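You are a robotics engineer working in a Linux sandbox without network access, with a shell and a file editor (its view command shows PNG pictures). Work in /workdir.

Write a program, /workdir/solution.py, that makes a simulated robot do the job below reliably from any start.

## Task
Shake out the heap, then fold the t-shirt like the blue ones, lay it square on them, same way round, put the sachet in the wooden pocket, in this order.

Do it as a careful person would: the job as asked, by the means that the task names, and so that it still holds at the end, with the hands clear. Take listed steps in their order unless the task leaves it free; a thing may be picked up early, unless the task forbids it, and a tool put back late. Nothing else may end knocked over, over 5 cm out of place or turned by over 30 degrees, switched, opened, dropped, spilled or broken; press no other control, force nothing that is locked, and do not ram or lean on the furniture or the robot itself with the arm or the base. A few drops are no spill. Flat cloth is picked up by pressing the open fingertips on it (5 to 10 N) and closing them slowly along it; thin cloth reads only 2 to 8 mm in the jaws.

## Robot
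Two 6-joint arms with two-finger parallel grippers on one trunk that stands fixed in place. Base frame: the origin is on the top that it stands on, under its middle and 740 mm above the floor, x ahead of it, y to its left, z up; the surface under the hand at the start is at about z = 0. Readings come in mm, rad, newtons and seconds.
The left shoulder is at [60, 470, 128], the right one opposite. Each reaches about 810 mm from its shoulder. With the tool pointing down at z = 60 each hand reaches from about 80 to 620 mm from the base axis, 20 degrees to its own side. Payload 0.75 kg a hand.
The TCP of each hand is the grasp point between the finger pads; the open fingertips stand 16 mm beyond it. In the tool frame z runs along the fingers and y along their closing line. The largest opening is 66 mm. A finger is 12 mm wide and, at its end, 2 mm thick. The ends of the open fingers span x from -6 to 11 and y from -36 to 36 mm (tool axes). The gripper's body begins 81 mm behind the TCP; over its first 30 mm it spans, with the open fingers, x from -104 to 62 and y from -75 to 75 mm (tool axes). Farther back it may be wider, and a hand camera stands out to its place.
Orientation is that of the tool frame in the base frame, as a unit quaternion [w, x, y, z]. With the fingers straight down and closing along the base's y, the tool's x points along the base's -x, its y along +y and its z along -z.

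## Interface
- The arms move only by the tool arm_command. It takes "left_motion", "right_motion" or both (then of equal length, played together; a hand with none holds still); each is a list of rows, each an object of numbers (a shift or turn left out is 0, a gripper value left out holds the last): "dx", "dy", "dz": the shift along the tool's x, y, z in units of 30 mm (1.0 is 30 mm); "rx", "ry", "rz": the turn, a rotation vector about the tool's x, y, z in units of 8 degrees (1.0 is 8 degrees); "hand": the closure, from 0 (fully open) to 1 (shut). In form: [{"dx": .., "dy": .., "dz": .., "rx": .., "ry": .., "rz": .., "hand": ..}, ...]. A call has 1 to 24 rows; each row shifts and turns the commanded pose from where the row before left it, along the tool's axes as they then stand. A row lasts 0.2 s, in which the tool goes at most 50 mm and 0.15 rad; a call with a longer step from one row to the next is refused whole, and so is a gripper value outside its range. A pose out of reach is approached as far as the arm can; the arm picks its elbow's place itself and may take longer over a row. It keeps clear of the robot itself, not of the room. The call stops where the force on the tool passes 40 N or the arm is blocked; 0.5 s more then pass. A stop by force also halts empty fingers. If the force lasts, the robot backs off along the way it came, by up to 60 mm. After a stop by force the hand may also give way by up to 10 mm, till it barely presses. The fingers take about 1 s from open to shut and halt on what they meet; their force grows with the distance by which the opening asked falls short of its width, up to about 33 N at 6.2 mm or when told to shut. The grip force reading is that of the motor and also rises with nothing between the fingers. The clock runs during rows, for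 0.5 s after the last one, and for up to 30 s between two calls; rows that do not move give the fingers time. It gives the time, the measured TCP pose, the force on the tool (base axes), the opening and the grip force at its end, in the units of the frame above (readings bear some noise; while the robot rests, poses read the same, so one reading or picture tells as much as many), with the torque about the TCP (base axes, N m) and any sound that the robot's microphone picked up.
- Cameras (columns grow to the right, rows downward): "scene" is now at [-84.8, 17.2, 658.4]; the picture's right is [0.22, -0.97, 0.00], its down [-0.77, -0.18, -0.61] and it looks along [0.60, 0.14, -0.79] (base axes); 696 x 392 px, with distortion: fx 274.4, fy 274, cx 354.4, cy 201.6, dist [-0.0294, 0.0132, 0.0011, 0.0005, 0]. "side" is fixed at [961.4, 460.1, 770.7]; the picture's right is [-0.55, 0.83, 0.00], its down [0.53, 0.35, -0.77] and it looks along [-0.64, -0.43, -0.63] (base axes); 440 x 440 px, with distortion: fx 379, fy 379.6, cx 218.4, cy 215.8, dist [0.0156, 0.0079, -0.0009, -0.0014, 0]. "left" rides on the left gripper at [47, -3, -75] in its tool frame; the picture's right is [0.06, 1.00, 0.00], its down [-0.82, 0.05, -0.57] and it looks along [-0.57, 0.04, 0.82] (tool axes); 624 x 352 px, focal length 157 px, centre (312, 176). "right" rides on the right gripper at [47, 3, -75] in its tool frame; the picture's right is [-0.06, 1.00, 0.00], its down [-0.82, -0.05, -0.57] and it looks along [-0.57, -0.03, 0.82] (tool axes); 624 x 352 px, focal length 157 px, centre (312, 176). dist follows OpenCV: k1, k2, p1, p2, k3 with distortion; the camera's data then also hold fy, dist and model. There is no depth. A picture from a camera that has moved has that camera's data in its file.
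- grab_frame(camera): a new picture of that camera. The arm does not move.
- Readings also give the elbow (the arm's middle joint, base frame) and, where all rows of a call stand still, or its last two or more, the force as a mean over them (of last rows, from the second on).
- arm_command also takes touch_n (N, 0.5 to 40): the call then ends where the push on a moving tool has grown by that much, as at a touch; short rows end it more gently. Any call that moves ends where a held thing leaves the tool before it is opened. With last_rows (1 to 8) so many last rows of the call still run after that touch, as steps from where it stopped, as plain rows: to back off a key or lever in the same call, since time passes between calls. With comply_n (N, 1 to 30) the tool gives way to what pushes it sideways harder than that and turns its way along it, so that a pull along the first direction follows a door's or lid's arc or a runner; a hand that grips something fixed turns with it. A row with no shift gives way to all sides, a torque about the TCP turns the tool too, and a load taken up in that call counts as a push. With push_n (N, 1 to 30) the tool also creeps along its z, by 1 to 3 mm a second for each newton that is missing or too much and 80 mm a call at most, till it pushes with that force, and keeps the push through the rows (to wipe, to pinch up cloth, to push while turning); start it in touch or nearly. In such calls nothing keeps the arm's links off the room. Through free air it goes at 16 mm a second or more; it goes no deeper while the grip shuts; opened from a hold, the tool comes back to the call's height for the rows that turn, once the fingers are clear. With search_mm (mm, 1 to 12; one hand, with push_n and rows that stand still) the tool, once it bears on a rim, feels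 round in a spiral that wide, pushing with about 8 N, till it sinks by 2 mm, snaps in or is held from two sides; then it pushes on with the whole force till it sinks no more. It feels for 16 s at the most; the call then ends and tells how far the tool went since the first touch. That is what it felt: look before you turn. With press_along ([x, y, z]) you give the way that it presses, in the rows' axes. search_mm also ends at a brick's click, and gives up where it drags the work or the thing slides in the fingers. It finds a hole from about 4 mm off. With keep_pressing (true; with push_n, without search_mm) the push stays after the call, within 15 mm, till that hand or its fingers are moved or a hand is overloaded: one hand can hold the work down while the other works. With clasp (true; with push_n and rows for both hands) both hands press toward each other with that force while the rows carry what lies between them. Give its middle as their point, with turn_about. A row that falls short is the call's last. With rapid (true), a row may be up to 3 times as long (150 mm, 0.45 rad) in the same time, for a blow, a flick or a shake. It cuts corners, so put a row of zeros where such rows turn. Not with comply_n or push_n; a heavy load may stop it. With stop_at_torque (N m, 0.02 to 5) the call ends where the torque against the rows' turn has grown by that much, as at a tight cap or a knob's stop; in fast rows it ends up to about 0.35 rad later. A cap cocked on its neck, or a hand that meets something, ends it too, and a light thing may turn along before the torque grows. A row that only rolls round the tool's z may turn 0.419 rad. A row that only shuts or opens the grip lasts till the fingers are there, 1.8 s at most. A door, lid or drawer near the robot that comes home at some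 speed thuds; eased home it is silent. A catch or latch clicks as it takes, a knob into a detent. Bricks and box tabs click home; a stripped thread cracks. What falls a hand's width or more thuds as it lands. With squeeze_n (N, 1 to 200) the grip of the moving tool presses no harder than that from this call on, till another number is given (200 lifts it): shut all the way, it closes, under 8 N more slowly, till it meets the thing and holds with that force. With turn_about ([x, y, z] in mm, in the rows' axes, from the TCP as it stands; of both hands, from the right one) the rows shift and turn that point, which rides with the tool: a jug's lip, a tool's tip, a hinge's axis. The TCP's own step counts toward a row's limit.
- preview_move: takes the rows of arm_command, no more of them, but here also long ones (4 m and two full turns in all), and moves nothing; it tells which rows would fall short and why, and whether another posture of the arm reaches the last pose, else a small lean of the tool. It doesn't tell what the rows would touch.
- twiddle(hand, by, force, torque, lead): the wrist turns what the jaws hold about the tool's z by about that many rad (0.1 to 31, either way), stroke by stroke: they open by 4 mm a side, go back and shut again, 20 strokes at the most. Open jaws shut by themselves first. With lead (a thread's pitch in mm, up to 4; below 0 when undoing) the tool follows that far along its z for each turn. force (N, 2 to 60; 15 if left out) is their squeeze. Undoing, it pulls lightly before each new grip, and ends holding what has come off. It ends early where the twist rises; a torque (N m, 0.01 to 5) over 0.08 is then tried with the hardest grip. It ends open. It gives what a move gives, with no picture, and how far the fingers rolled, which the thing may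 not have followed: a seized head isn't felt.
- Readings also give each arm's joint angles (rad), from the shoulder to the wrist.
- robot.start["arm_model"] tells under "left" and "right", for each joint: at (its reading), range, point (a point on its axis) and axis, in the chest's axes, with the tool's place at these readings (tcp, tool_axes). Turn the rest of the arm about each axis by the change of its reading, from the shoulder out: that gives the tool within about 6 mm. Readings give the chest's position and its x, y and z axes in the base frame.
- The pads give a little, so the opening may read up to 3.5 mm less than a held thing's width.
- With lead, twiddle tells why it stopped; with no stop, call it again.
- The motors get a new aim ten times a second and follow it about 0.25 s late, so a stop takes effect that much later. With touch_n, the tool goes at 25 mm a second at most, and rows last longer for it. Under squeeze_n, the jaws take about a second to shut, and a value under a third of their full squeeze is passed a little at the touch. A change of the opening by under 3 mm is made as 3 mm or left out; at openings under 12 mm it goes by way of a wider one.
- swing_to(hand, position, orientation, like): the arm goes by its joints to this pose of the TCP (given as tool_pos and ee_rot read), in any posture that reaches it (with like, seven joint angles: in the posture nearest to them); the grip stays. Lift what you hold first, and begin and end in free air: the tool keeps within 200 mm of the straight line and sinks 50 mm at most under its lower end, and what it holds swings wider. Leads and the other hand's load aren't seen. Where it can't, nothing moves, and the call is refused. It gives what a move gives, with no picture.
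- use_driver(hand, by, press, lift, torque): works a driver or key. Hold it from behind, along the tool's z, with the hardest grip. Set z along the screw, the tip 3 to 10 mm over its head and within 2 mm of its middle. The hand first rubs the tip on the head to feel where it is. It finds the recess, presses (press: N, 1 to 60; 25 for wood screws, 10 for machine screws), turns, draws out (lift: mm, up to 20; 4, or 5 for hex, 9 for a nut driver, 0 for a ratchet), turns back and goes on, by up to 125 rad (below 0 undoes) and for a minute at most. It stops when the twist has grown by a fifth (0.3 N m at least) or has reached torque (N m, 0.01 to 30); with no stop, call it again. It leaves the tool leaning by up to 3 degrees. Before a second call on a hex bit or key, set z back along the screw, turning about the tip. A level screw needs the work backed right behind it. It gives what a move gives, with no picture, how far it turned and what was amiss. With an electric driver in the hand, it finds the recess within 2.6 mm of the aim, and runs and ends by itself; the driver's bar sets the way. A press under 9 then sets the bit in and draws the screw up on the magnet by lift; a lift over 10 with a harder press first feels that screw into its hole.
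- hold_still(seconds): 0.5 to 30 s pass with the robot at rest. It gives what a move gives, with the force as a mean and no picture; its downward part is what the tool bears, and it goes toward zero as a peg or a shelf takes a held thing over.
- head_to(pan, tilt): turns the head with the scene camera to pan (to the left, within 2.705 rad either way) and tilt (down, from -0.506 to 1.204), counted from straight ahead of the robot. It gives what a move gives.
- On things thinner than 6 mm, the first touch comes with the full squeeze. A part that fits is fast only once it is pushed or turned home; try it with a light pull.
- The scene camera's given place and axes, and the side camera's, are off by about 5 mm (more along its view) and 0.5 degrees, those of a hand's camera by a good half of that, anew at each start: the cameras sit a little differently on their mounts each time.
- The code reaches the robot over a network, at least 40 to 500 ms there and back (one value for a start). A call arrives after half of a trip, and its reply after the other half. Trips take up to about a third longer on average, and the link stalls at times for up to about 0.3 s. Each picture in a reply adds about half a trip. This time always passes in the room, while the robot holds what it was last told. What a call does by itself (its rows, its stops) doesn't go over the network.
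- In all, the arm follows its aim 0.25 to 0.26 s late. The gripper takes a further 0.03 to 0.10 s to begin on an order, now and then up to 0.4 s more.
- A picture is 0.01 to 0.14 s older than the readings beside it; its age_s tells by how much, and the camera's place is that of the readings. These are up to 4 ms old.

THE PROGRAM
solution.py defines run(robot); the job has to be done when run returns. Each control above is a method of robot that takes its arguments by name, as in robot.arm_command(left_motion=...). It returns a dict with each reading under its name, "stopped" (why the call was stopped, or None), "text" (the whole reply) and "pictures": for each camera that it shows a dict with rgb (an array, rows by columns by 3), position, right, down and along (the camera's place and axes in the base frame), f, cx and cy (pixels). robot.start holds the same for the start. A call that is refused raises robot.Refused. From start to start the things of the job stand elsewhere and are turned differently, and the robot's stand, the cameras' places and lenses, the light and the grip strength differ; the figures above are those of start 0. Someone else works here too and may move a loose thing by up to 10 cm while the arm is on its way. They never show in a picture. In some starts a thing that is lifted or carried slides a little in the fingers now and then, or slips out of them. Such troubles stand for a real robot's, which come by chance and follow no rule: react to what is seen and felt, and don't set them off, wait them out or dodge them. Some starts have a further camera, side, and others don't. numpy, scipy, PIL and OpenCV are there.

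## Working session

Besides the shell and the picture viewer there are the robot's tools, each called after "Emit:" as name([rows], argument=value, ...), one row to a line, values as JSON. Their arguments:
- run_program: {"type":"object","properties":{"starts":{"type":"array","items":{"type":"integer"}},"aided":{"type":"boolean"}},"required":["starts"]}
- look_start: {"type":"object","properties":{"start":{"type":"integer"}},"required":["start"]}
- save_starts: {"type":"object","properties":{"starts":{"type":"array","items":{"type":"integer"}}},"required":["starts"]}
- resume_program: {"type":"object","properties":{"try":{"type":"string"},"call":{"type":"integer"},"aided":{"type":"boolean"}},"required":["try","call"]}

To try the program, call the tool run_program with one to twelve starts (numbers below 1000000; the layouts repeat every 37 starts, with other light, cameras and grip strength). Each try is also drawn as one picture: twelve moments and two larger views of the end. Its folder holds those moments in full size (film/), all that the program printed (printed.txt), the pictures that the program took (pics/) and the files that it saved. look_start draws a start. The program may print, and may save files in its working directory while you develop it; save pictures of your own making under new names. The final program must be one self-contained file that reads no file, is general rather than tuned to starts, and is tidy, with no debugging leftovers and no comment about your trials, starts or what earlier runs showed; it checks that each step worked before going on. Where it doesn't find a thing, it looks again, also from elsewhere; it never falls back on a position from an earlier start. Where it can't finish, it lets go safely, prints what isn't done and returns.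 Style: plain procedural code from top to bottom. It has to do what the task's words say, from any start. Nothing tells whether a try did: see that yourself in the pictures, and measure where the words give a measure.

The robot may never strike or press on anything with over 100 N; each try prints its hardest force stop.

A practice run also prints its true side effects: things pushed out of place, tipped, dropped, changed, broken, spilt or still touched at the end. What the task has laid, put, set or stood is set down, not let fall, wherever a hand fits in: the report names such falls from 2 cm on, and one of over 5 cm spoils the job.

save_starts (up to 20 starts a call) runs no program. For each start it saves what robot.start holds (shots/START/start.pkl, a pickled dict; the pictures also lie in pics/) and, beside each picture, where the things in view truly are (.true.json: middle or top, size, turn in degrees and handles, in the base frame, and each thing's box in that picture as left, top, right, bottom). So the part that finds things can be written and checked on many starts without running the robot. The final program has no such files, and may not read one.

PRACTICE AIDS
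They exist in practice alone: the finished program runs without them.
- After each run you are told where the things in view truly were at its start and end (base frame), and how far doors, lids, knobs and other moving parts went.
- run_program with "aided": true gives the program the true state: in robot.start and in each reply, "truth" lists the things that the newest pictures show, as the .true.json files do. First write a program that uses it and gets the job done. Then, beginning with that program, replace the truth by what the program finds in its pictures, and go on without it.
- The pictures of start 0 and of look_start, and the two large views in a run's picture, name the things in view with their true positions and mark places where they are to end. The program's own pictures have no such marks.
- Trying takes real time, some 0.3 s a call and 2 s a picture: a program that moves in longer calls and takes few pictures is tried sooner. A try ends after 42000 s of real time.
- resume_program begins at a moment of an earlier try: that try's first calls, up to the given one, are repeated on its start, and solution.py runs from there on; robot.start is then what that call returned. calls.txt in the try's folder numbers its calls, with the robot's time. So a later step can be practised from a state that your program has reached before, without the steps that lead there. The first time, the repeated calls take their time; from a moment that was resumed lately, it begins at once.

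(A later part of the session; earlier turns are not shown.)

Emit:
run_program(starts=[17,4,6,20,27,21,5,32], aided=true)

```text
start 17: the program ran to its end; ended at 75 s after 41 calls; force stops 0; side effects: none; picture: runs/013_start17/film.png
truly, at the start (base frame, mm): yellow t-shirt middle [327.0, 45.0, 32.0], its own corners (two of the hem, then the upper outer ends) [[402.0, 19.0, 1.0], [332.0, 39.0, 1.0], [318.0, 155.0, 1.0], [348.0, -47.0, 1.0]], the middle of its top edge [258.0, 97.0, 5.0], 21% lying open; sachet middle [435.0, -394.0, 11.0], turned 35.0 degrees; wooden pocket top [259.0, 370.0, 8.0], turned 80.0 degrees; folded blue t-shirt middle [433.0, 337.0, 39.0], turned 81.0 degrees; linen board middle [386.0, 348.0, 13.0], turned 80.0 degrees; folded blue t-shirt middle [433.0, 348.0, 18.0], turned 79.0 degrees
truly, at the end (base frame, mm): yellow t-shirt middle [316.0, -66.0, 6.0], its own corners (two of the hem, then the upper outer ends) [[157.0, -215.0, 18.0], [153.0, 93.0, 19.0], [398.0, 142.0, 9.0], [388.0, -261.0, 11.0]], the middle of its top edge [514.0, -71.0, 2.0], 86% lying open; sachet middle [435.0, -394.0, 11.0], turned 35.0 degrees; wooden pocket top [259.0, 370.0, 8.0], turned 80.0 degrees; linen board middle [386.0, 348.0, 13.0], turned 80.0 degrees; folded blue t-shirt middle [433.0, 337.0, 39.0], turned 81.0 degrees; folded blue t-shirt middle [433.0, 348.0, 18.0], turned 79.0 degrees

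start 4: the program ran to its end; ended at 159 s after 100 calls; force stops 0; side effects: none; picture: runs/013_start4/film.png
truly, at the start (base frame, mm): yellow t-shirt middle [271.0, 15.0, 32.0], its own corners (two of the hem, then the upper outer ends) [[341.0, 52.0, 1.0], [279.0, 15.0, 1.0], [185.0, 84.0, 1.0], [353.0, -32.0, 1.0]], the middle of its top edge [185.0, 1.0, 5.0], 20% lying open; sachet middle [401.0, -437.0, 11.0], turned -6.0 degrees; wooden pocket top [261.0, 345.0, 8.0], turned 86.0 degrees; folded blue t-shirt middle [438.0, 328.0, 39.0], turned 86.0 degrees; linen board middle [390.0, 335.0, 13.0], turned 86.0 degrees; folded blue t-shirt middle [437.0, 337.0, 18.0], turned 85.0 degrees
truly, at the end (base frame, mm): yellow t-shirt middle [362.0, 321.0, 46.0], its own corners (two of the hem, then the upper outer ends) [[340.0, 261.0, 51.0], [296.0, 365.0, 48.0], [423.0, 528.0, 9.0], [415.0, 159.0, 1.0]], the middle of its top edge [290.0, 335.0, 62.0], 35% lying open; sachet middle [401.0, -437.0, 11.0], turned -6.0 degrees; wooden pocket top [229.0, 313.0, 8.0], turned 87.0 degrees; folded blue t-shirt middle [407.0, 302.0, 39.0], turned 88.0 degrees; folded blue t-shirt middle [405.0, 309.0, 18.0], turned 87.0 degrees; linen board middle [358.0, 307.0, 13.0], turned 87.0 degrees

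start 6: the program ran to its end; ended at 132 s after 79 calls; force stops 0; side effects: none; picture: runs/013_start6/film.png
truly, at the start (base frame, mm): yellow t-shirt middle [288.0, 29.0, 32.0], its own corners (two of the hem, then the upper outer ends) [[363.0, 55.0, 1.0], [295.0, 28.0, 1.0], [213.0, 111.0, 1.0], [361.0, -30.0, 1.0]], the middle of its top edge [201.0, 28.0, 5.0], 20% lying open; sachet middle [334.0, -414.0, 11.0], turned -19.0 degrees; wooden pocket top [212.0, 323.0, 8.0], turned 94.0 degrees; folded blue t-shirt middle [389.0, 333.0, 39.0], turned 95.0 degrees; linen board middle [340.0, 332.0, 13.0], turned 94.0 degrees; folded blue t-shirt middle [384.0, 334.0, 18.0], turned 93.0 degrees
truly, at the end (base frame, mm): yellow t-shirt middle [352.0, -76.0, 17.0], its own corners (two of the hem, then the upper outer ends) [[423.0, -133.0, 26.0], [418.0, 32.0, 2.0], [372.0, -22.0, 34.0], [350.0, -105.0, 29.0]], the middle of its top edge [472.0, -77.0, 2.0], 27% lying open; sachet middle [334.0, -414.0, 11.0], turned -19.0 degrees; wooden pocket top [212.0, 323.0, 8.0], turned 94.0 degrees; linen board middle [340.0, 332.0, 13.0], turned 94.0 degrees; folded blue t-shirt middle [389.0, 333.0, 39.0], turned 95.0 degrees; folded blue t-shirt middle [384.0, 334.0, 18.0], turned 93.0 degrees

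start 20: the program ran to its end; ended at 69 s after 42 calls; force stops 0; side effects: none; picture: runs/013_start20/film.png
truly, at the start (base frame, mm): yellow t-shirt middle [466.0, 116.0, 32.0], its own corners (two of the hem, then the upper outer ends) [[540.0, 143.0, 1.0], [473.0, 115.0, 1.0], [391.0, 197.0, 1.0], [540.0, 58.0, 1.0]], the middle of its top edge [379.0, 114.0, 5.0], 20% lying open; sachet middle [488.0, -344.0, 11.0], turned 108.0 degrees; wooden pocket top [342.0, 379.0, 8.0], turned 109.0 degrees; linen board middle [465.0, 420.0, 13.0], turned 109.0 degrees; folded blue t-shirt middle [511.0, 433.0, 39.0], turned 109.0 degrees; folded blue t-shirt middle [507.0, 435.0, 18.0], turned 108.0 degrees
truly, at the end (base frame, mm): yellow t-shirt middle [327.0, -59.0, 6.0], its own corners (two of the hem, then the upper outer ends) [[165.0, -214.0, 18.0], [167.0, 92.0, 15.0], [408.0, 110.0, 8.0], [384.0, -237.0, 1.0]], the middle of its top edge [524.0, -64.0, 2.0], 84% lying open; sachet middle [488.0, -344.0, 11.0], turned 108.0 degrees; wooden pocket top [342.0, 379.0, 8.0], turned 109.0 degrees; linen board middle [465.0, 420.0, 13.0], turned 109.0 degrees; folded blue t-shirt middle [511.0, 433.0, 39.0], turned 109.0 degrees; folded blue t-shirt middle [507.0, 435.0, 18.0], turned 108.0 degrees

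start 27: the program ran to its end; ended at 122 s after 79 calls; force stops 0; side effects: none; picture: runs/013_start27/film.png
truly, at the start (base frame, mm): yellow t-shirt middle [493.0, 126.0, 32.0], its own corners (two of the hem, then the upper outer ends) [[572.0, 134.0, 1.0], [500.0, 122.0, 1.0], [440.0, 222.0, 1.0], [552.0, 51.0, 1.0]], the middle of its top edge [409.0, 144.0, 5.0], 20% lying open; sachet middle [568.0, -315.0, 11.0], turned 67.0 degrees; wooden pocket top [378.0, 421.0, 8.0], turned 104.0 degrees; linen board middle [503.0, 453.0, 13.0], turned 104.0 degrees; folded blue t-shirt middle [550.0, 462.0, 39.0], turned 105.0 degrees; folded blue t-shirt middle [546.0, 461.0, 18.0], turned 104.0 degrees
truly, at the end (base frame, mm): yellow t-shirt middle [314.0, -61.0, 7.0], its own corners (two of the hem, then the upper outer ends) [[144.0, -132.0, 10.0], [122.0, -7.0, 15.0], [387.0, -63.0, 7.0], [414.0, -47.0, 24.0]], the middle of its top edge [511.0, -63.0, 2.0], 59% lying open; sachet middle [568.0, -315.0, 11.0], turned 67.0 degrees; wooden pocket top [378.0, 421.0, 8.0], turned 104.0 degrees; linen board middle [503.0, 453.0, 13.0], turned 104.0 degrees; folded blue t-shirt middle [550.0, 462.0, 39.0], turned 105.0 degrees; folded blue t-shirt middle [546.0, 461.0, 18.0], turned 104.0 degrees

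start 21: the program ran to its end; ended at 188 s after 108 calls; force stops 0; side effects: linen board was pushed out of place; picture: runs/013_start21/film.png
truly, at the start (base frame, mm): yellow t-shirt middle [336.0, 45.0, 32.0], its own corners (two of the hem, then the upper outer ends) [[415.0, 46.0, 1.0], [342.0, 41.0, 1.0], [290.0, 145.0, 1.0], [387.0, -34.0, 1.0]], the middle of its top edge [253.0, 71.0, 5.0], 21% lying open; sachet middle [361.0, -446.0, 11.0], turned -25.0 degrees; wooden pocket top [212.0, 385.0, 8.0], turned 70.0 degrees; folded blue t-shirt middle [378.0, 323.0, 39.0], turned 71.0 degrees; folded blue t-shirt middle [380.0, 328.0, 18.0], turned 70.0 degrees; linen board middle [333.0, 342.0, 13.0], turned 70.0 degrees
truly, at the end (base frame, mm): yellow t-shirt middle [390.0, 197.0, 55.0], its own corners (two of the hem, then the upper outer ends) [[309.0, 102.0, 29.0], [382.0, 352.0, 2.0], [344.0, 303.0, 22.0], [346.0, 165.0, 61.0]], the middle of its top edge [259.0, 155.0, 51.0], 37% lying open; sachet middle [361.0, -446.0, 11.0], turned -25.0 degrees; wooden pocket top [178.0, 225.0, 8.0], turned 82.0 degrees; folded blue t-shirt middle [354.0, 196.0, 39.0], turned 82.0 degrees; folded blue t-shirt middle [353.0, 208.0, 18.0], turned 81.0 degrees; linen board middle [306.0, 206.0, 13.0], turned 82.0 degrees

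start 5: the program ran to its end; ended at 131 s after 78 calls; force stops 0; side effects: none; picture: runs/013_start5/film.png
truly, at the start (base frame, mm): yellow t-shirt middle [465.0, 34.0, 32.0], its own corners (two of the hem, then the upper outer ends) [[540.0, 60.0, 1.0], [472.0, 33.0, 1.0], [390.0, 116.0, 1.0], [538.0, -25.0, 1.0]], the middle of its top edge [378.0, 33.0, 5.0], 20% lying open; sachet middle [524.0, -381.0, 11.0], turned -3.0 degrees; wooden pocket top [395.0, 301.0, 8.0], turned 102.0 degrees; linen board middle [521.0, 327.0, 13.0], turned 102.0 degrees; folded blue t-shirt middle [569.0, 334.0, 39.0], turned 102.0 degrees; folded blue t-shirt middle [565.0, 333.0, 18.0], turned 101.0 degrees
truly, at the end (base frame, mm): yellow t-shirt middle [333.0, -62.0, 9.0], its own corners (two of the hem, then the upper outer ends) [[157.0, -129.0, 8.0], [183.0, -18.0, 17.0], [412.0, -7.0, 14.0], [407.0, -97.0, 18.0]], the middle of its top edge [526.0, -66.0, 5.0], 50% lying open; sachet middle [524.0, -381.0, 11.0], turned -3.0 degrees; wooden pocket top [395.0, 301.0, 8.0], turned 102.0 degrees; linen board middle [521.0, 327.0, 13.0], turned 102.0 degrees

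start 32: the program ran to its end; ended at 153 s after 103 calls; force stops 0; side effects: linen board was pushed out of place; picture: runs/013_start32/film.png
truly, at the start (base frame, mm): yellow t-shirt middle [434.0, 15.0, 32.0], its own corners (two of the hem, then the upper outer ends) [[513.0, 11.0, 1.0], [440.0, 11.0, 1.0], [396.0, 119.0, 1.0], [480.0, -68.0, 1.0]], the middle of its top edge [353.0, 47.0, 5.0], 21% lying open; sachet middle [429.0, -399.0, 11.0], turned -73.0 degrees; wooden pocket top [287.0, 387.0, 8.0], turned 89.0 degrees; folded blue t-shirt middle [464.0, 381.0, 39.0], turned 89.0 degrees; linen board middle [416.0, 384.0, 13.0], turned 89.0 degrees; folded blue t-shirt middle [463.0, 387.0, 18.0], turned 88.0 degrees
truly, at the end (base frame, mm): yellow t-shirt middle [393.0, 227.0, 55.0], its own corners (two of the hem, then the upper outer ends) [[312.0, 108.0, 15.0], [382.0, 361.0, 2.0], [325.0, 286.0, 51.0], [346.0, 209.0, 68.0]], the middle of its top edge [259.0, 246.0, 52.0], 37% lying open; sachet middle [429.0, -399.0, 11.0], turned -73.0 degrees; wooden pocket top [178.0, 256.0, 8.0], turned 80.0 degrees; folded blue t-shirt middle [353.0, 222.0, 39.0], turned 81.0 degrees; folded blue t-shirt middle [352.0, 234.0, 18.0], turned 79.0 degrees; linen board middle [305.0, 234.0, 13.0], turned 80.0 degrees
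```

```bash
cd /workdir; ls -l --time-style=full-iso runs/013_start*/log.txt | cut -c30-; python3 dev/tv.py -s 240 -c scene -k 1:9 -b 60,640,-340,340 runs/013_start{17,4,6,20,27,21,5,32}
```

```text
9 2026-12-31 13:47:23.907397676 +0000 runs/013_start17/log.txt
6 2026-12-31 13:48:05.657181580 +0000 runs/013_start20/log.txt
2 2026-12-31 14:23:20.602871180 +0000 runs/013_start21/log.txt
8 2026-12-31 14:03:10.523928627 +0000 runs/013_start27/log.txt
1 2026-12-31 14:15:03.038893525 +0000 runs/013_start32/log.txt
4 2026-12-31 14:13:34.034897522 +0000 runs/013_start4/log.txt
9 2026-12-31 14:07:25.313736698 +0000 runs/013_start5/log.txt
5 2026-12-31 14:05:44.298918618 +0000 runs/013_start6/log.txt
```

View /workdir/view/m.png

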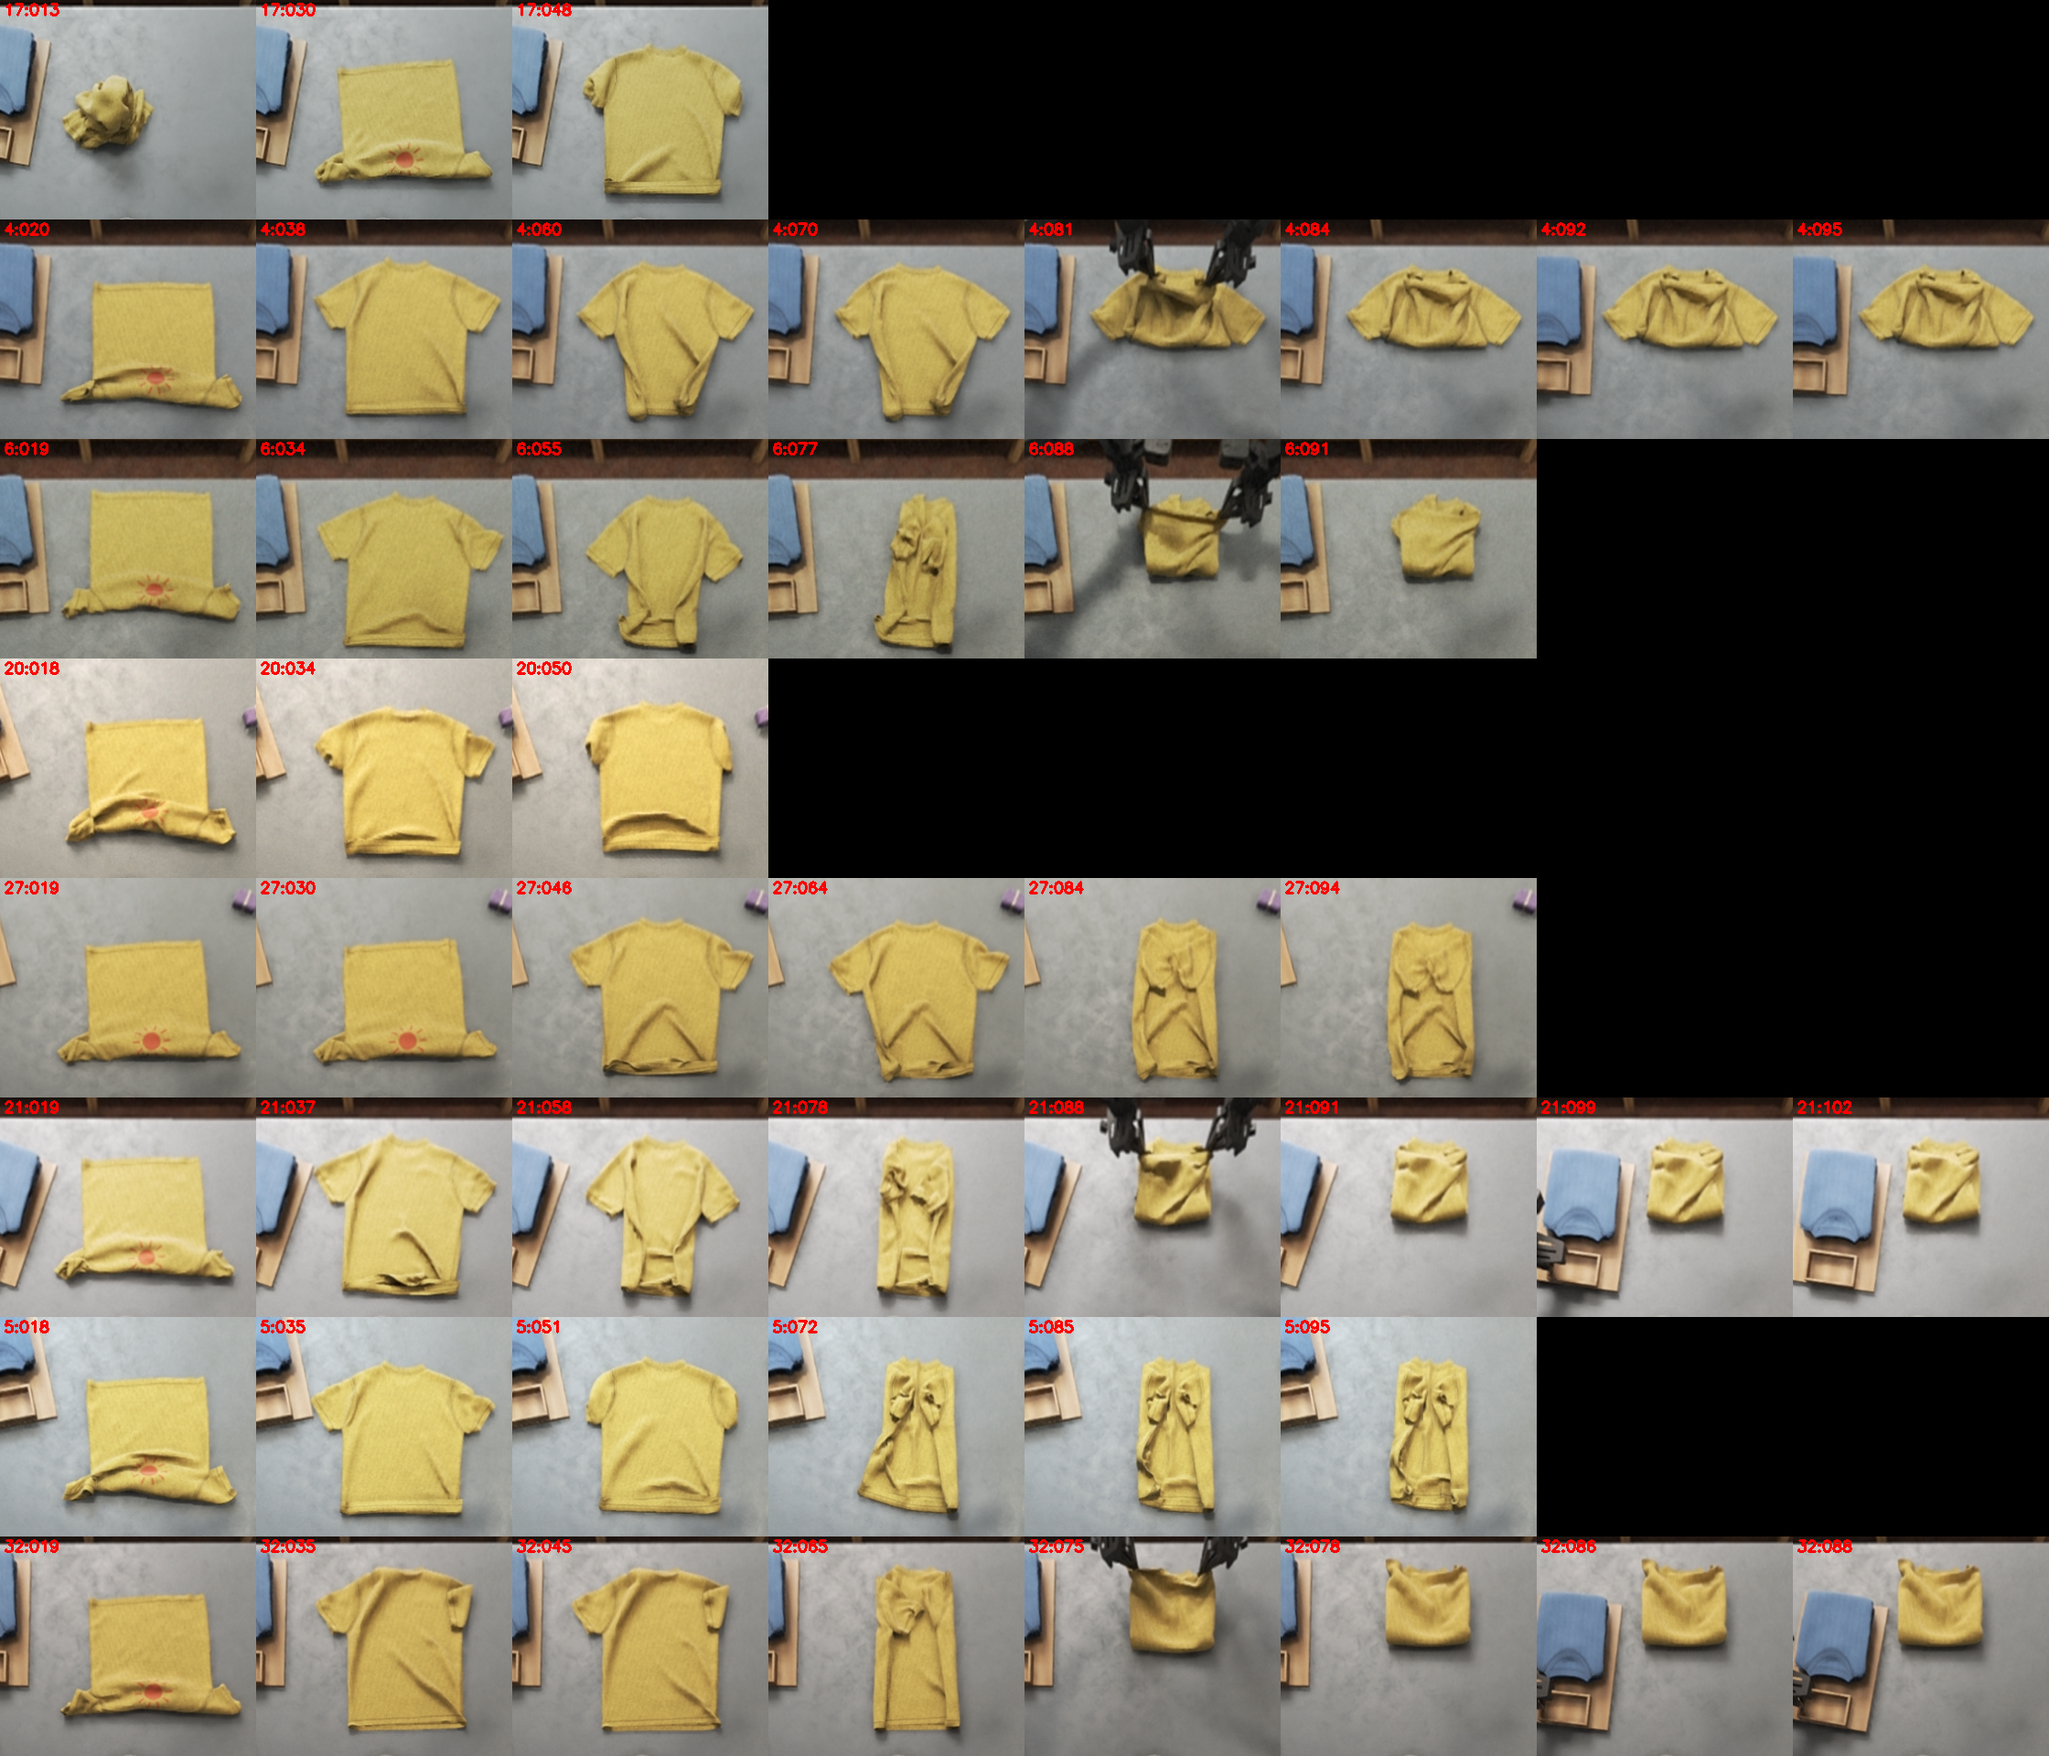

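```bash
cd /workdir && for s in 17 20 6 27; do echo "=== $s"; grep -vE "^    [lr] p=|^\[(down|shaken|laid)|match" runs/013_start$s/log.txt | cut -c1-330; done
```

```text
=== 17
layout 17 {'pics': 1}
   true board [259.0, 370.0, 8.0] -10.0
state {'frame': [366.3, 59.13, -164.27], 'width': 99.71, 'length': 121.22, 'cover': 0.18, 'area': 29520.0, 'hem': 12.81, 'span': [-118.02, 118.75]} red 0.0
   truth {'centre': [327.0, 45.0, 32.0], 'corners': [[252.0, 123.0, 2.0], [355.0, -74.0, 3.0], [401.0, -41.0, 4.0], [327.0, 172.0, 8.0]], 'top_z': 111.0, 'own_corners': [[402.0, 19.0, 1.0], [332.0, 39.0, 1.0], [318.0, 155.0, 1.0], [348.0, -47.0, 1.0]], 'lies_open': 0.21, 'neck': [258.0, 97.0, 5.0]}
place [165. -55.] clear 93
[pinch] t=14.6 stop=None
[failed] t=14.6 stop=None
state {'frame': [362.37, 62.02, -161.78], 'width': 98.4, 'length': 119.09, 'cover': 0.18, 'area': 30292.0, 'hem': 13.36, 'span': [-120.19, 117.59]} red 0.0
   truth {'centre': [327.0, 48.0, 30.0], 'corners': [[251.0, 128.0, 2.0], [274.0, -28.0, 4.0], [401.0, -41.0, 4.0], [322.0, 175.0, 2.0]], 'top_z': 109.0, 'own_corners': [[402.0, 19.0, 2.0], [332.0, 43.0, 1.0], [320.0, 162.0, 7.0], [348.0, -47.0, 1.0]], 'lies_open': 0.21, 'neck': [257.0, 99.0, 5.0]}
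place [165. -55.] clear 93
[pinch] t=29.7 stop=None
   half 185 pull -2.9
   half 203 pull 6.0
state {'frame': [469.29, -31.24, -174.73], 'width': 317.14, 'length': 309.76, 'cover': 0.74, 'area': 102556.0, 'hem': 1.92, 'span': [-240.64, 227.14]} red 0.0
   truth {'centre': [272.0, -50.0, 8.0], 'corners': [[150.0, 164.0, 8.0], [170.0, -288.0, 19.0], [481.0, -188.0, 2.0], [453.0, 123.0, 9.0]], 'top_z': 26.0, 'own_corners': [[481.0, -188.0, 2.0], [453.0, 123.0, 9.0], [180.0, 176.0, 8.0], [181.0, -269.0, 17.0]], 'lies_open': 0.72, 'neck': [259.0, -57.0, 2.0]}
place [125. -55.] clear 43
   side, edge [None, np.float64(4.0)]
   side, edge [np.float64(3.0), None]
[pinch] t=56.1 stop=None
   half 140.19509184714664
state {'frame': [130.12, -56.49, -2.0], 'width': 311.69, 'length': 390.9, 'cover': 0.96, 'area': 128576.0, 'hem': 2.04, 'span': [-204.94, 216.03]} red 0.0
   truth {'centre': [316.0, -66.0, 6.0], 'corners': [[125.0, 93.0, 10.0], [123.0, -211.0, 15.0], [434.0, -256.0, 12.0], [433.0, 135.0, 10.0]], 'top_z': 33.0, 'own_corners': [[157.0, -215.0, 18.0], [153.0, 93.0, 19.0], [398.0, 142.0, 9.0], [388.0, -261.0, 11.0]], 'lies_open': 0.86, 'neck': [514.0, -71.0, 2.0]}
=== 20
layout 20 {'g6': 'side', 'first': 'sleeve'}
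   true board [342.0, 379.0, 8.0] 19.0
state {'frame': [482.49, 162.88, -116.25], 'width': 98.41, 'length': 129.41, 'cover': 0.19, 'area': 30176.0, 'hem': 11.68, 'span': [-116.5, 116.63]} red 0.0
   truth {'centre': [466.0, 116.0, 32.0], 'corners': [[358.0, 131.0, 2.0], [562.0, 41.0, 3.0], [577.0, 96.0, 4.0], [387.0, 216.0, 8.0]], 'top_z': 111.0, 'own_corners': [[540.0, 143.0, 1.0], [473.0, 115.0, 1.0], [391.0, 197.0, 1.0], [540.0, 58.0, 1.0]], 'lies_open': 0.2, 'neck': [379.0, 114.0, 5.0]}
place [165. -55.] clear 87
[pinch] t=12.1 stop=None
   half 185 pull -2.8
   half 203 pull 7.7
state {'frame': [473.28, -43.27, -176.72], 'width': 317.5, 'length': 310.36, 'cover': 0.76, 'area': 105116.0, 'hem': 1.58, 'span': [-223.15, 223.76]} red 364.0
   truth {'centre': [281.0, -56.0, 8.0], 'corners': [[162.0, 160.0, 7.0], [174.0, -289.0, 16.0], [481.0, -203.0, 2.0], [468.0, 105.0, 2.0]], 'top_z': 33.0, 'own_corners': [[481.0, -203.0, 2.0], [468.0, 105.0, 13.0], [171.0, 152.0, 10.0], [177.0, -277.0, 1.0]], 'lies_open': 0.72, 'neck': [263.0, -60.0, 10.0]}
place [125. -55.] clear 32
   side, edge [None, None]
   side, edge [np.float64(2.0), None]
[pinch] t=33.3 stop=None
   half 145.79049648369855
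state {'frame': [123.26, -46.37, -1.63], 'width': 315.21, 'length': 387.73, 'cover': 0.96, 'area': 132896.0, 'hem': 2.16, 'span': [-237.33, 236.95]} red 0.0
   truth {'centre': [316.0, -57.0, 5.0], 'corners': [[127.0, -208.0, 6.0], [415.0, -299.0, 5.0], [442.0, 151.0, 18.0], [125.0, 98.0, 5.0]], 'top_z': 27.0, 'own_corners': [[155.0, -206.0, 15.0], [156.0, 97.0, 19.0], [413.0, 171.0, 10.0], [422.0, -291.0, 6.0]], 'lies_open': 0.87, 'neck': [509.0, -61.0, 2.0]}
place [125. -55.] clear 32
   side, edge [np.float64(4.0), np.float64(6.0)]
   side, edge [np.float64(4.0), np.float64(7.0)]
[pinch] t=54.6 stop=None
   half 148.06656622740536
state {'frame': [132.02, -52.82, -0.71], 'width': 319.81, 'length': 392.36, 'cover': 0.97, 'area': 127476.0, 'hem': 1.76, 'span': [-188.45, 200.32]} red 0.0
   truth {'centre': [327.0, -59.0, 6.0], 'corners': [[134.0, 97.0, 6.0], [137.0, -210.0, 8.0], [470.0, -222.0, 12.0], [473.0, 119.0, 11.0]], 'top_z': 34.0, 'own_corners': [[165.0, -214.0, 18.0], [167.0, 92.0, 15.0], [408.0, 110.0, 8.0], [384.0, -237.0, 1.0]], 'lies_open': 0.84, 'neck': [524.0, -64.0, 2.0]}
=== 6
layout 6 {'cu': 100, 'n2': 0}
   true board [212.0, 323.0, 8.0] 4.0
state {'frame': [297.7, 46.7, -134.48], 'width': 79.23, 'length': 92.77, 'cover': 0.13, 'area': 30824.0, 'hem': 18.08, 'span': [-118.93, 124.45]} red 0.0
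   truth {'centre': [288.0, 29.0, 32.0], 'corners': [[180.0, 45.0, 2.0], [383.0, -47.0, 4.0], [399.0, 8.0, 4.0], [210.0, 130.0, 8.0]], 'top_z': 111.0, 'own_corners': [[363.0, 55.0, 1.0], [295.0, 28.0, 1.0], [213.0, 111.0, 1.0], [361.0, -30.0, 1.0]], 'lies_open': 0.2, 'neck': [201.0, 28.0, 5.0]}
place [165. -55.] clear 36
[pinch] t=12.7 stop=None
   half 185 pull -2.1
   half 203 pull 6.3
state {'frame': [498.14, -61.21, 180.21], 'width': 324.37, 'length': 318.28, 'cover': 0.79, 'area': 112112.0, 'hem': 1.21, 'span': [-235.45, 235.32]} red 988.0
   truth {'centre': [289.0, -66.0, 7.0], 'corners': [[178.0, 174.0, 14.0], [160.0, -280.0, 11.0], [487.0, -219.0, 3.0], [491.0, 95.0, 10.0]], 'top_z': 31.0, 'own_corners': [[487.0, -219.0, 3.0], [491.0, 95.0, 10.0], [183.0, 161.0, 8.0], [186.0, -272.0, 17.0]], 'lies_open': 0.73, 'neck': [270.0, -74.0, 7.0]}
place [ 95. -55.] clear 21
   side, edge [None, np.float64(5.0)]
   side, edge [np.float64(0.0), np.float64(5.0)]
[pinch] t=37.3 stop=None
   half 147.7451270946629
state {'frame': [93.6, -51.9, -4.0], 'width': 321.19, 'length': 401.79, 'cover': 0.99, 'area': 140604.0, 'hem': 1.42, 'span': [-241.58, 248.63]} red 0.0
   truth {'centre': [282.0, -67.0, 4.0], 'corners': [[90.0, -213.0, 6.0], [367.0, -311.0, 16.0], [406.0, 167.0, 5.0], [94.0, 106.0, 10.0]], 'top_z': 30.0, 'own_corners': [[118.0, -210.0, 22.0], [112.0, 99.0, 18.0], [406.0, 167.0, 5.0], [369.0, -301.0, 13.0]], 'lies_open': 0.91, 'neck': [479.0, -79.0, 2.0]}
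== fold_corners 50.0
side left 100 160
side right 100 159
   side, edge [None, np.float64(0.0)]
   side, edge [None, np.float64(-1.0)]
[pinch] t=59.0 stop=None
   fold left L 49 beyond the line [np.float64(11.0)] move 22.0
   fold right L 47 beyond the line [np.float64(15.0)] move 30.0
   truth {'centre': [273.0, -65.0, 8.0], 'corners': [[85.0, -133.0, 15.0], [311.0, -269.0, 11.0], [490.0, -22.0, 2.0], [330.0, 141.0, 8.0]], 'top_z': 42.0, 'own_corners': [[98.0, -114.0, 9.0], [162.0, 44.0, 27.0], [341.0, 138.0, 7.0], [320.0, -260.0, 13.0]], 'lies_open': 0.67, 'neck': [475.0, -76.0, 2.0]}
== fold_sleeves 75.9
side left 285 179
side right 285 176
   side, edge [None, None]
   side, edge [None, None]
[pinch] t=89.2 stop=None
   fold left L 63 beyond the line [np.float64(14.0)] move 28.0
   fold right L 60 beyond the line [np.float64(24.0)] move 48.0
   truth {'centre': [276.0, -66.0, 12.0], 'corners': [[89.0, -144.0, 18.0], [461.0, -153.0, 8.0], [467.0, -22.0, 6.0], [110.0, 46.0, 15.0]], 'top_z': 49.0, 'own_corners': [[97.0, -113.0, 9.0], [165.0, 48.0, 24.0], [367.0, -22.0, 42.0], [348.0, -98.0, 38.0]], 'lies_open': 0.45, 'neck': [472.0, -76.0, 2.0]}
== hem 107.2
strip [(20, 105, 97), (80, 90, 96), (140, 93, 96), (200, 85, 91), (260, 92, 83), (320, 76, 76), (380, 64, 63)] ext [  -6. -100.] [398. 113.]
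   side, edge [None, np.float64(3.0)]
   side, edge [None, np.float64(2.0)]
[pinch] t=116.2 stop=None
   hem fold at 177 line 174 move -6
   truth {'centre': [352.0, -76.0, 17.0], 'corners': [[274.0, 15.0, 26.0], [271.0, -166.0, 18.0], [459.0, -156.0, 8.0], [424.0, 41.0, 6.0]], 'top_z': 52.0, 'own_corners': [[423.0, -133.0, 26.0], [418.0, 32.0, 2.0], [372.0, -22.0, 34.0], [350.0, -105.0, 29.0]], 'lies_open': 0.27, 'neck': [472.0, -77.0, 2.0]}
work pose (np.float64(16.812075096703367), array([190., 250., -15.]), array([685.77427221, 649.99140264]))
== slide 124.6
   board [214.5 327.7   4.3] by hand [211.5 315.7  10.3]
   STOPPED None ["left hand out of reach, approached as far as the arm can: row 2 (row 2: the arm would meet the robot's body; short by 4.0 mm and 0.0 rad)"]
[failed] t=129.6 stop=None
=== 27
layout 27 {'cu': 22, 'b6': 20, 'k': 0.88}
   true board [378.0, 421.0, 8.0] 14.0
state {'frame': [532.32, 179.77, -118.86], 'width': 113.13, 'length': 150.33, 'cover': 0.23, 'area': 31816.0, 'hem': 9.26, 'span': [-117.38, 112.38]} red 0.0
   truth {'centre': [493.0, 126.0, 32.0], 'corners': [[392.0, 165.0, 2.0], [569.0, 30.0, 3.0], [597.0, 79.0, 4.0], [440.0, 241.0, 8.0]], 'top_z': 111.0, 'own_corners': [[572.0, 134.0, 1.0], [500.0, 122.0, 1.0], [440.0, 222.0, 1.0], [552.0, 51.0, 1.0]], 'lies_open': 0.2, 'neck': [409.0, 144.0, 5.0]}
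place [165. -55.] clear 101
[pinch] t=12.7 stop=None
   half 185 pull -1.0
   half 203 pull 7.0
state {'frame': [466.85, -41.66, -176.09], 'width': 318.36, 'length': 306.93, 'cover': 0.73, 'area': 102904.0, 'hem': 2.08, 'span': [-246.28, 238.2]} red 0.0
   truth {'centre': [266.0, -54.0, 8.0], 'corners': [[149.0, 167.0, 7.0], [161.0, -288.0, 11.0], [467.0, -198.0, 2.0], [453.0, 112.0, 11.0]], 'top_z': 28.0, 'own_corners': [[467.0, -198.0, 2.0], [453.0, 112.0, 11.0], [180.0, 178.0, 9.0], [178.0, -285.0, 2.0]], 'lies_open': 0.73, 'neck': [256.0, -59.0, 2.0]}
place [125. -55.] clear 104
   side, edge [None, None]
   side, edge [np.float64(1.0), np.float64(3.0)]
[pinch] t=36.3 stop=None
   MISSED
[failed] t=36.3 stop=None
state {'frame': [467.02, -42.04, -176.3], 'width': 315.62, 'length': 306.73, 'cover': 0.74, 'area': 102820.0, 'hem': 3.4, 'span': [-245.48, 238.54]} red 0.0
   truth {'centre': [266.0, -54.0, 8.0], 'corners': [[150.0, 167.0, 7.0], [176.0, -301.0, 10.0], [468.0, -195.0, 2.0], [451.0, 106.0, 6.0]], 'top_z': 28.0, 'own_corners': [[468.0, -195.0, 2.0], [451.0, 106.0, 6.0], [180.0, 178.0, 9.0], [178.0, -285.0, 2.0]], 'lies_open': 0.72, 'neck': [256.0, -59.0, 2.0]}
place [125. -55.] clear 103
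   side, edge [None, None]
   side, edge [None, None]
[pinch] t=48.0 stop=None
   half 129.57130375911746
state {'frame': [129.3, -49.79, -1.57], 'width': 307.34, 'length': 403.83, 'cover': 1.0, 'area': 138876.0, 'hem': 2.78, 'span': [-239.88, 243.99]} red 0.0
   truth {'centre': [325.0, -55.0, 4.0], 'corners': [[120.0, -204.0, 5.0], [420.0, -300.0, 16.0], [435.0, 189.0, 5.0], [123.0, 100.0, 9.0]], 'top_z': 29.0, 'own_corners': [[148.0, -205.0, 5.0], [137.0, 90.0, 28.0], [432.0, 178.0, 8.0], [427.0, -292.0, 14.0]], 'lies_open': 0.93, 'neck': [523.0, -59.0, 2.0]}
== fold_corners 62.1
side left 22 153
side right 22 154
   side, edge [None, np.float64(0.0)]
   side, edge [None, np.float64(0.0)]
[pinch] t=70.1 stop=None
   fold left L 42 beyond the line [np.float64(10.0)] move 20.0
   STOPPED stopped in row 5 (right hand): the held thing left the tool; the commanded pose is now the measured one []
[failed] t=80.9 stop=stopped in row 5 (right hand): the held thing left the tool; the commanded pose is now the measured one
   truth {'centre': [318.0, -61.0, 5.0], 'corners': [[99.0, 28.0, 2.0], [117.0, -205.0, 3.0], [527.0, -111.0, 2.0], [406.0, 181.0, 6.0]], 'top_z': 30.0, 'own_corners': [[146.0, -206.0, 7.0], [129.0, -14.0, 12.0], [405.0, 170.0, 9.0], [425.0, -292.0, 14.0]], 'lies_open': 0.86, 'neck': [517.0, -57.0, 2.0]}
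== fold_sleeves 83.8
side left 285 231
side right 287 237
   side, edge [None, None]
   side, edge [None, None]
[pinch] t=91.6 stop=None
   fold left L 115 beyond the line [] move 16
   fold right L 121 beyond the line [] move 16
   truth {'centre': [320.0, -63.0, 8.0], 'corners': [[102.0, 29.0, 4.0], [108.0, -170.0, 13.0], [498.0, -165.0, 4.0], [507.0, 25.0, 5.0]], 'top_z': 44.0, 'own_corners': [[139.0, -137.0, 29.0], [132.0, -13.0, 11.0], [395.0, -69.0, 7.0], [424.0, -51.0, 26.0]], 'lies_open': 0.59, 'neck': [520.0, -71.0, 2.0]}
== hem 109.6
strip [(20, 102, 116), (80, 112, 115), (140, 113, 111), (200, 112, 107), (260, 108, 104), (320, 102, 106), (380, 89, 94)] ext [ -21. -117.] [402. 115.]
   side, edge [None, np.float64(4.0)]
   side, edge [None, np.float64(-2.0)]
[pinch] t=118.1 stop=None
   MISSED
[failed] t=118.1 stop=None
```

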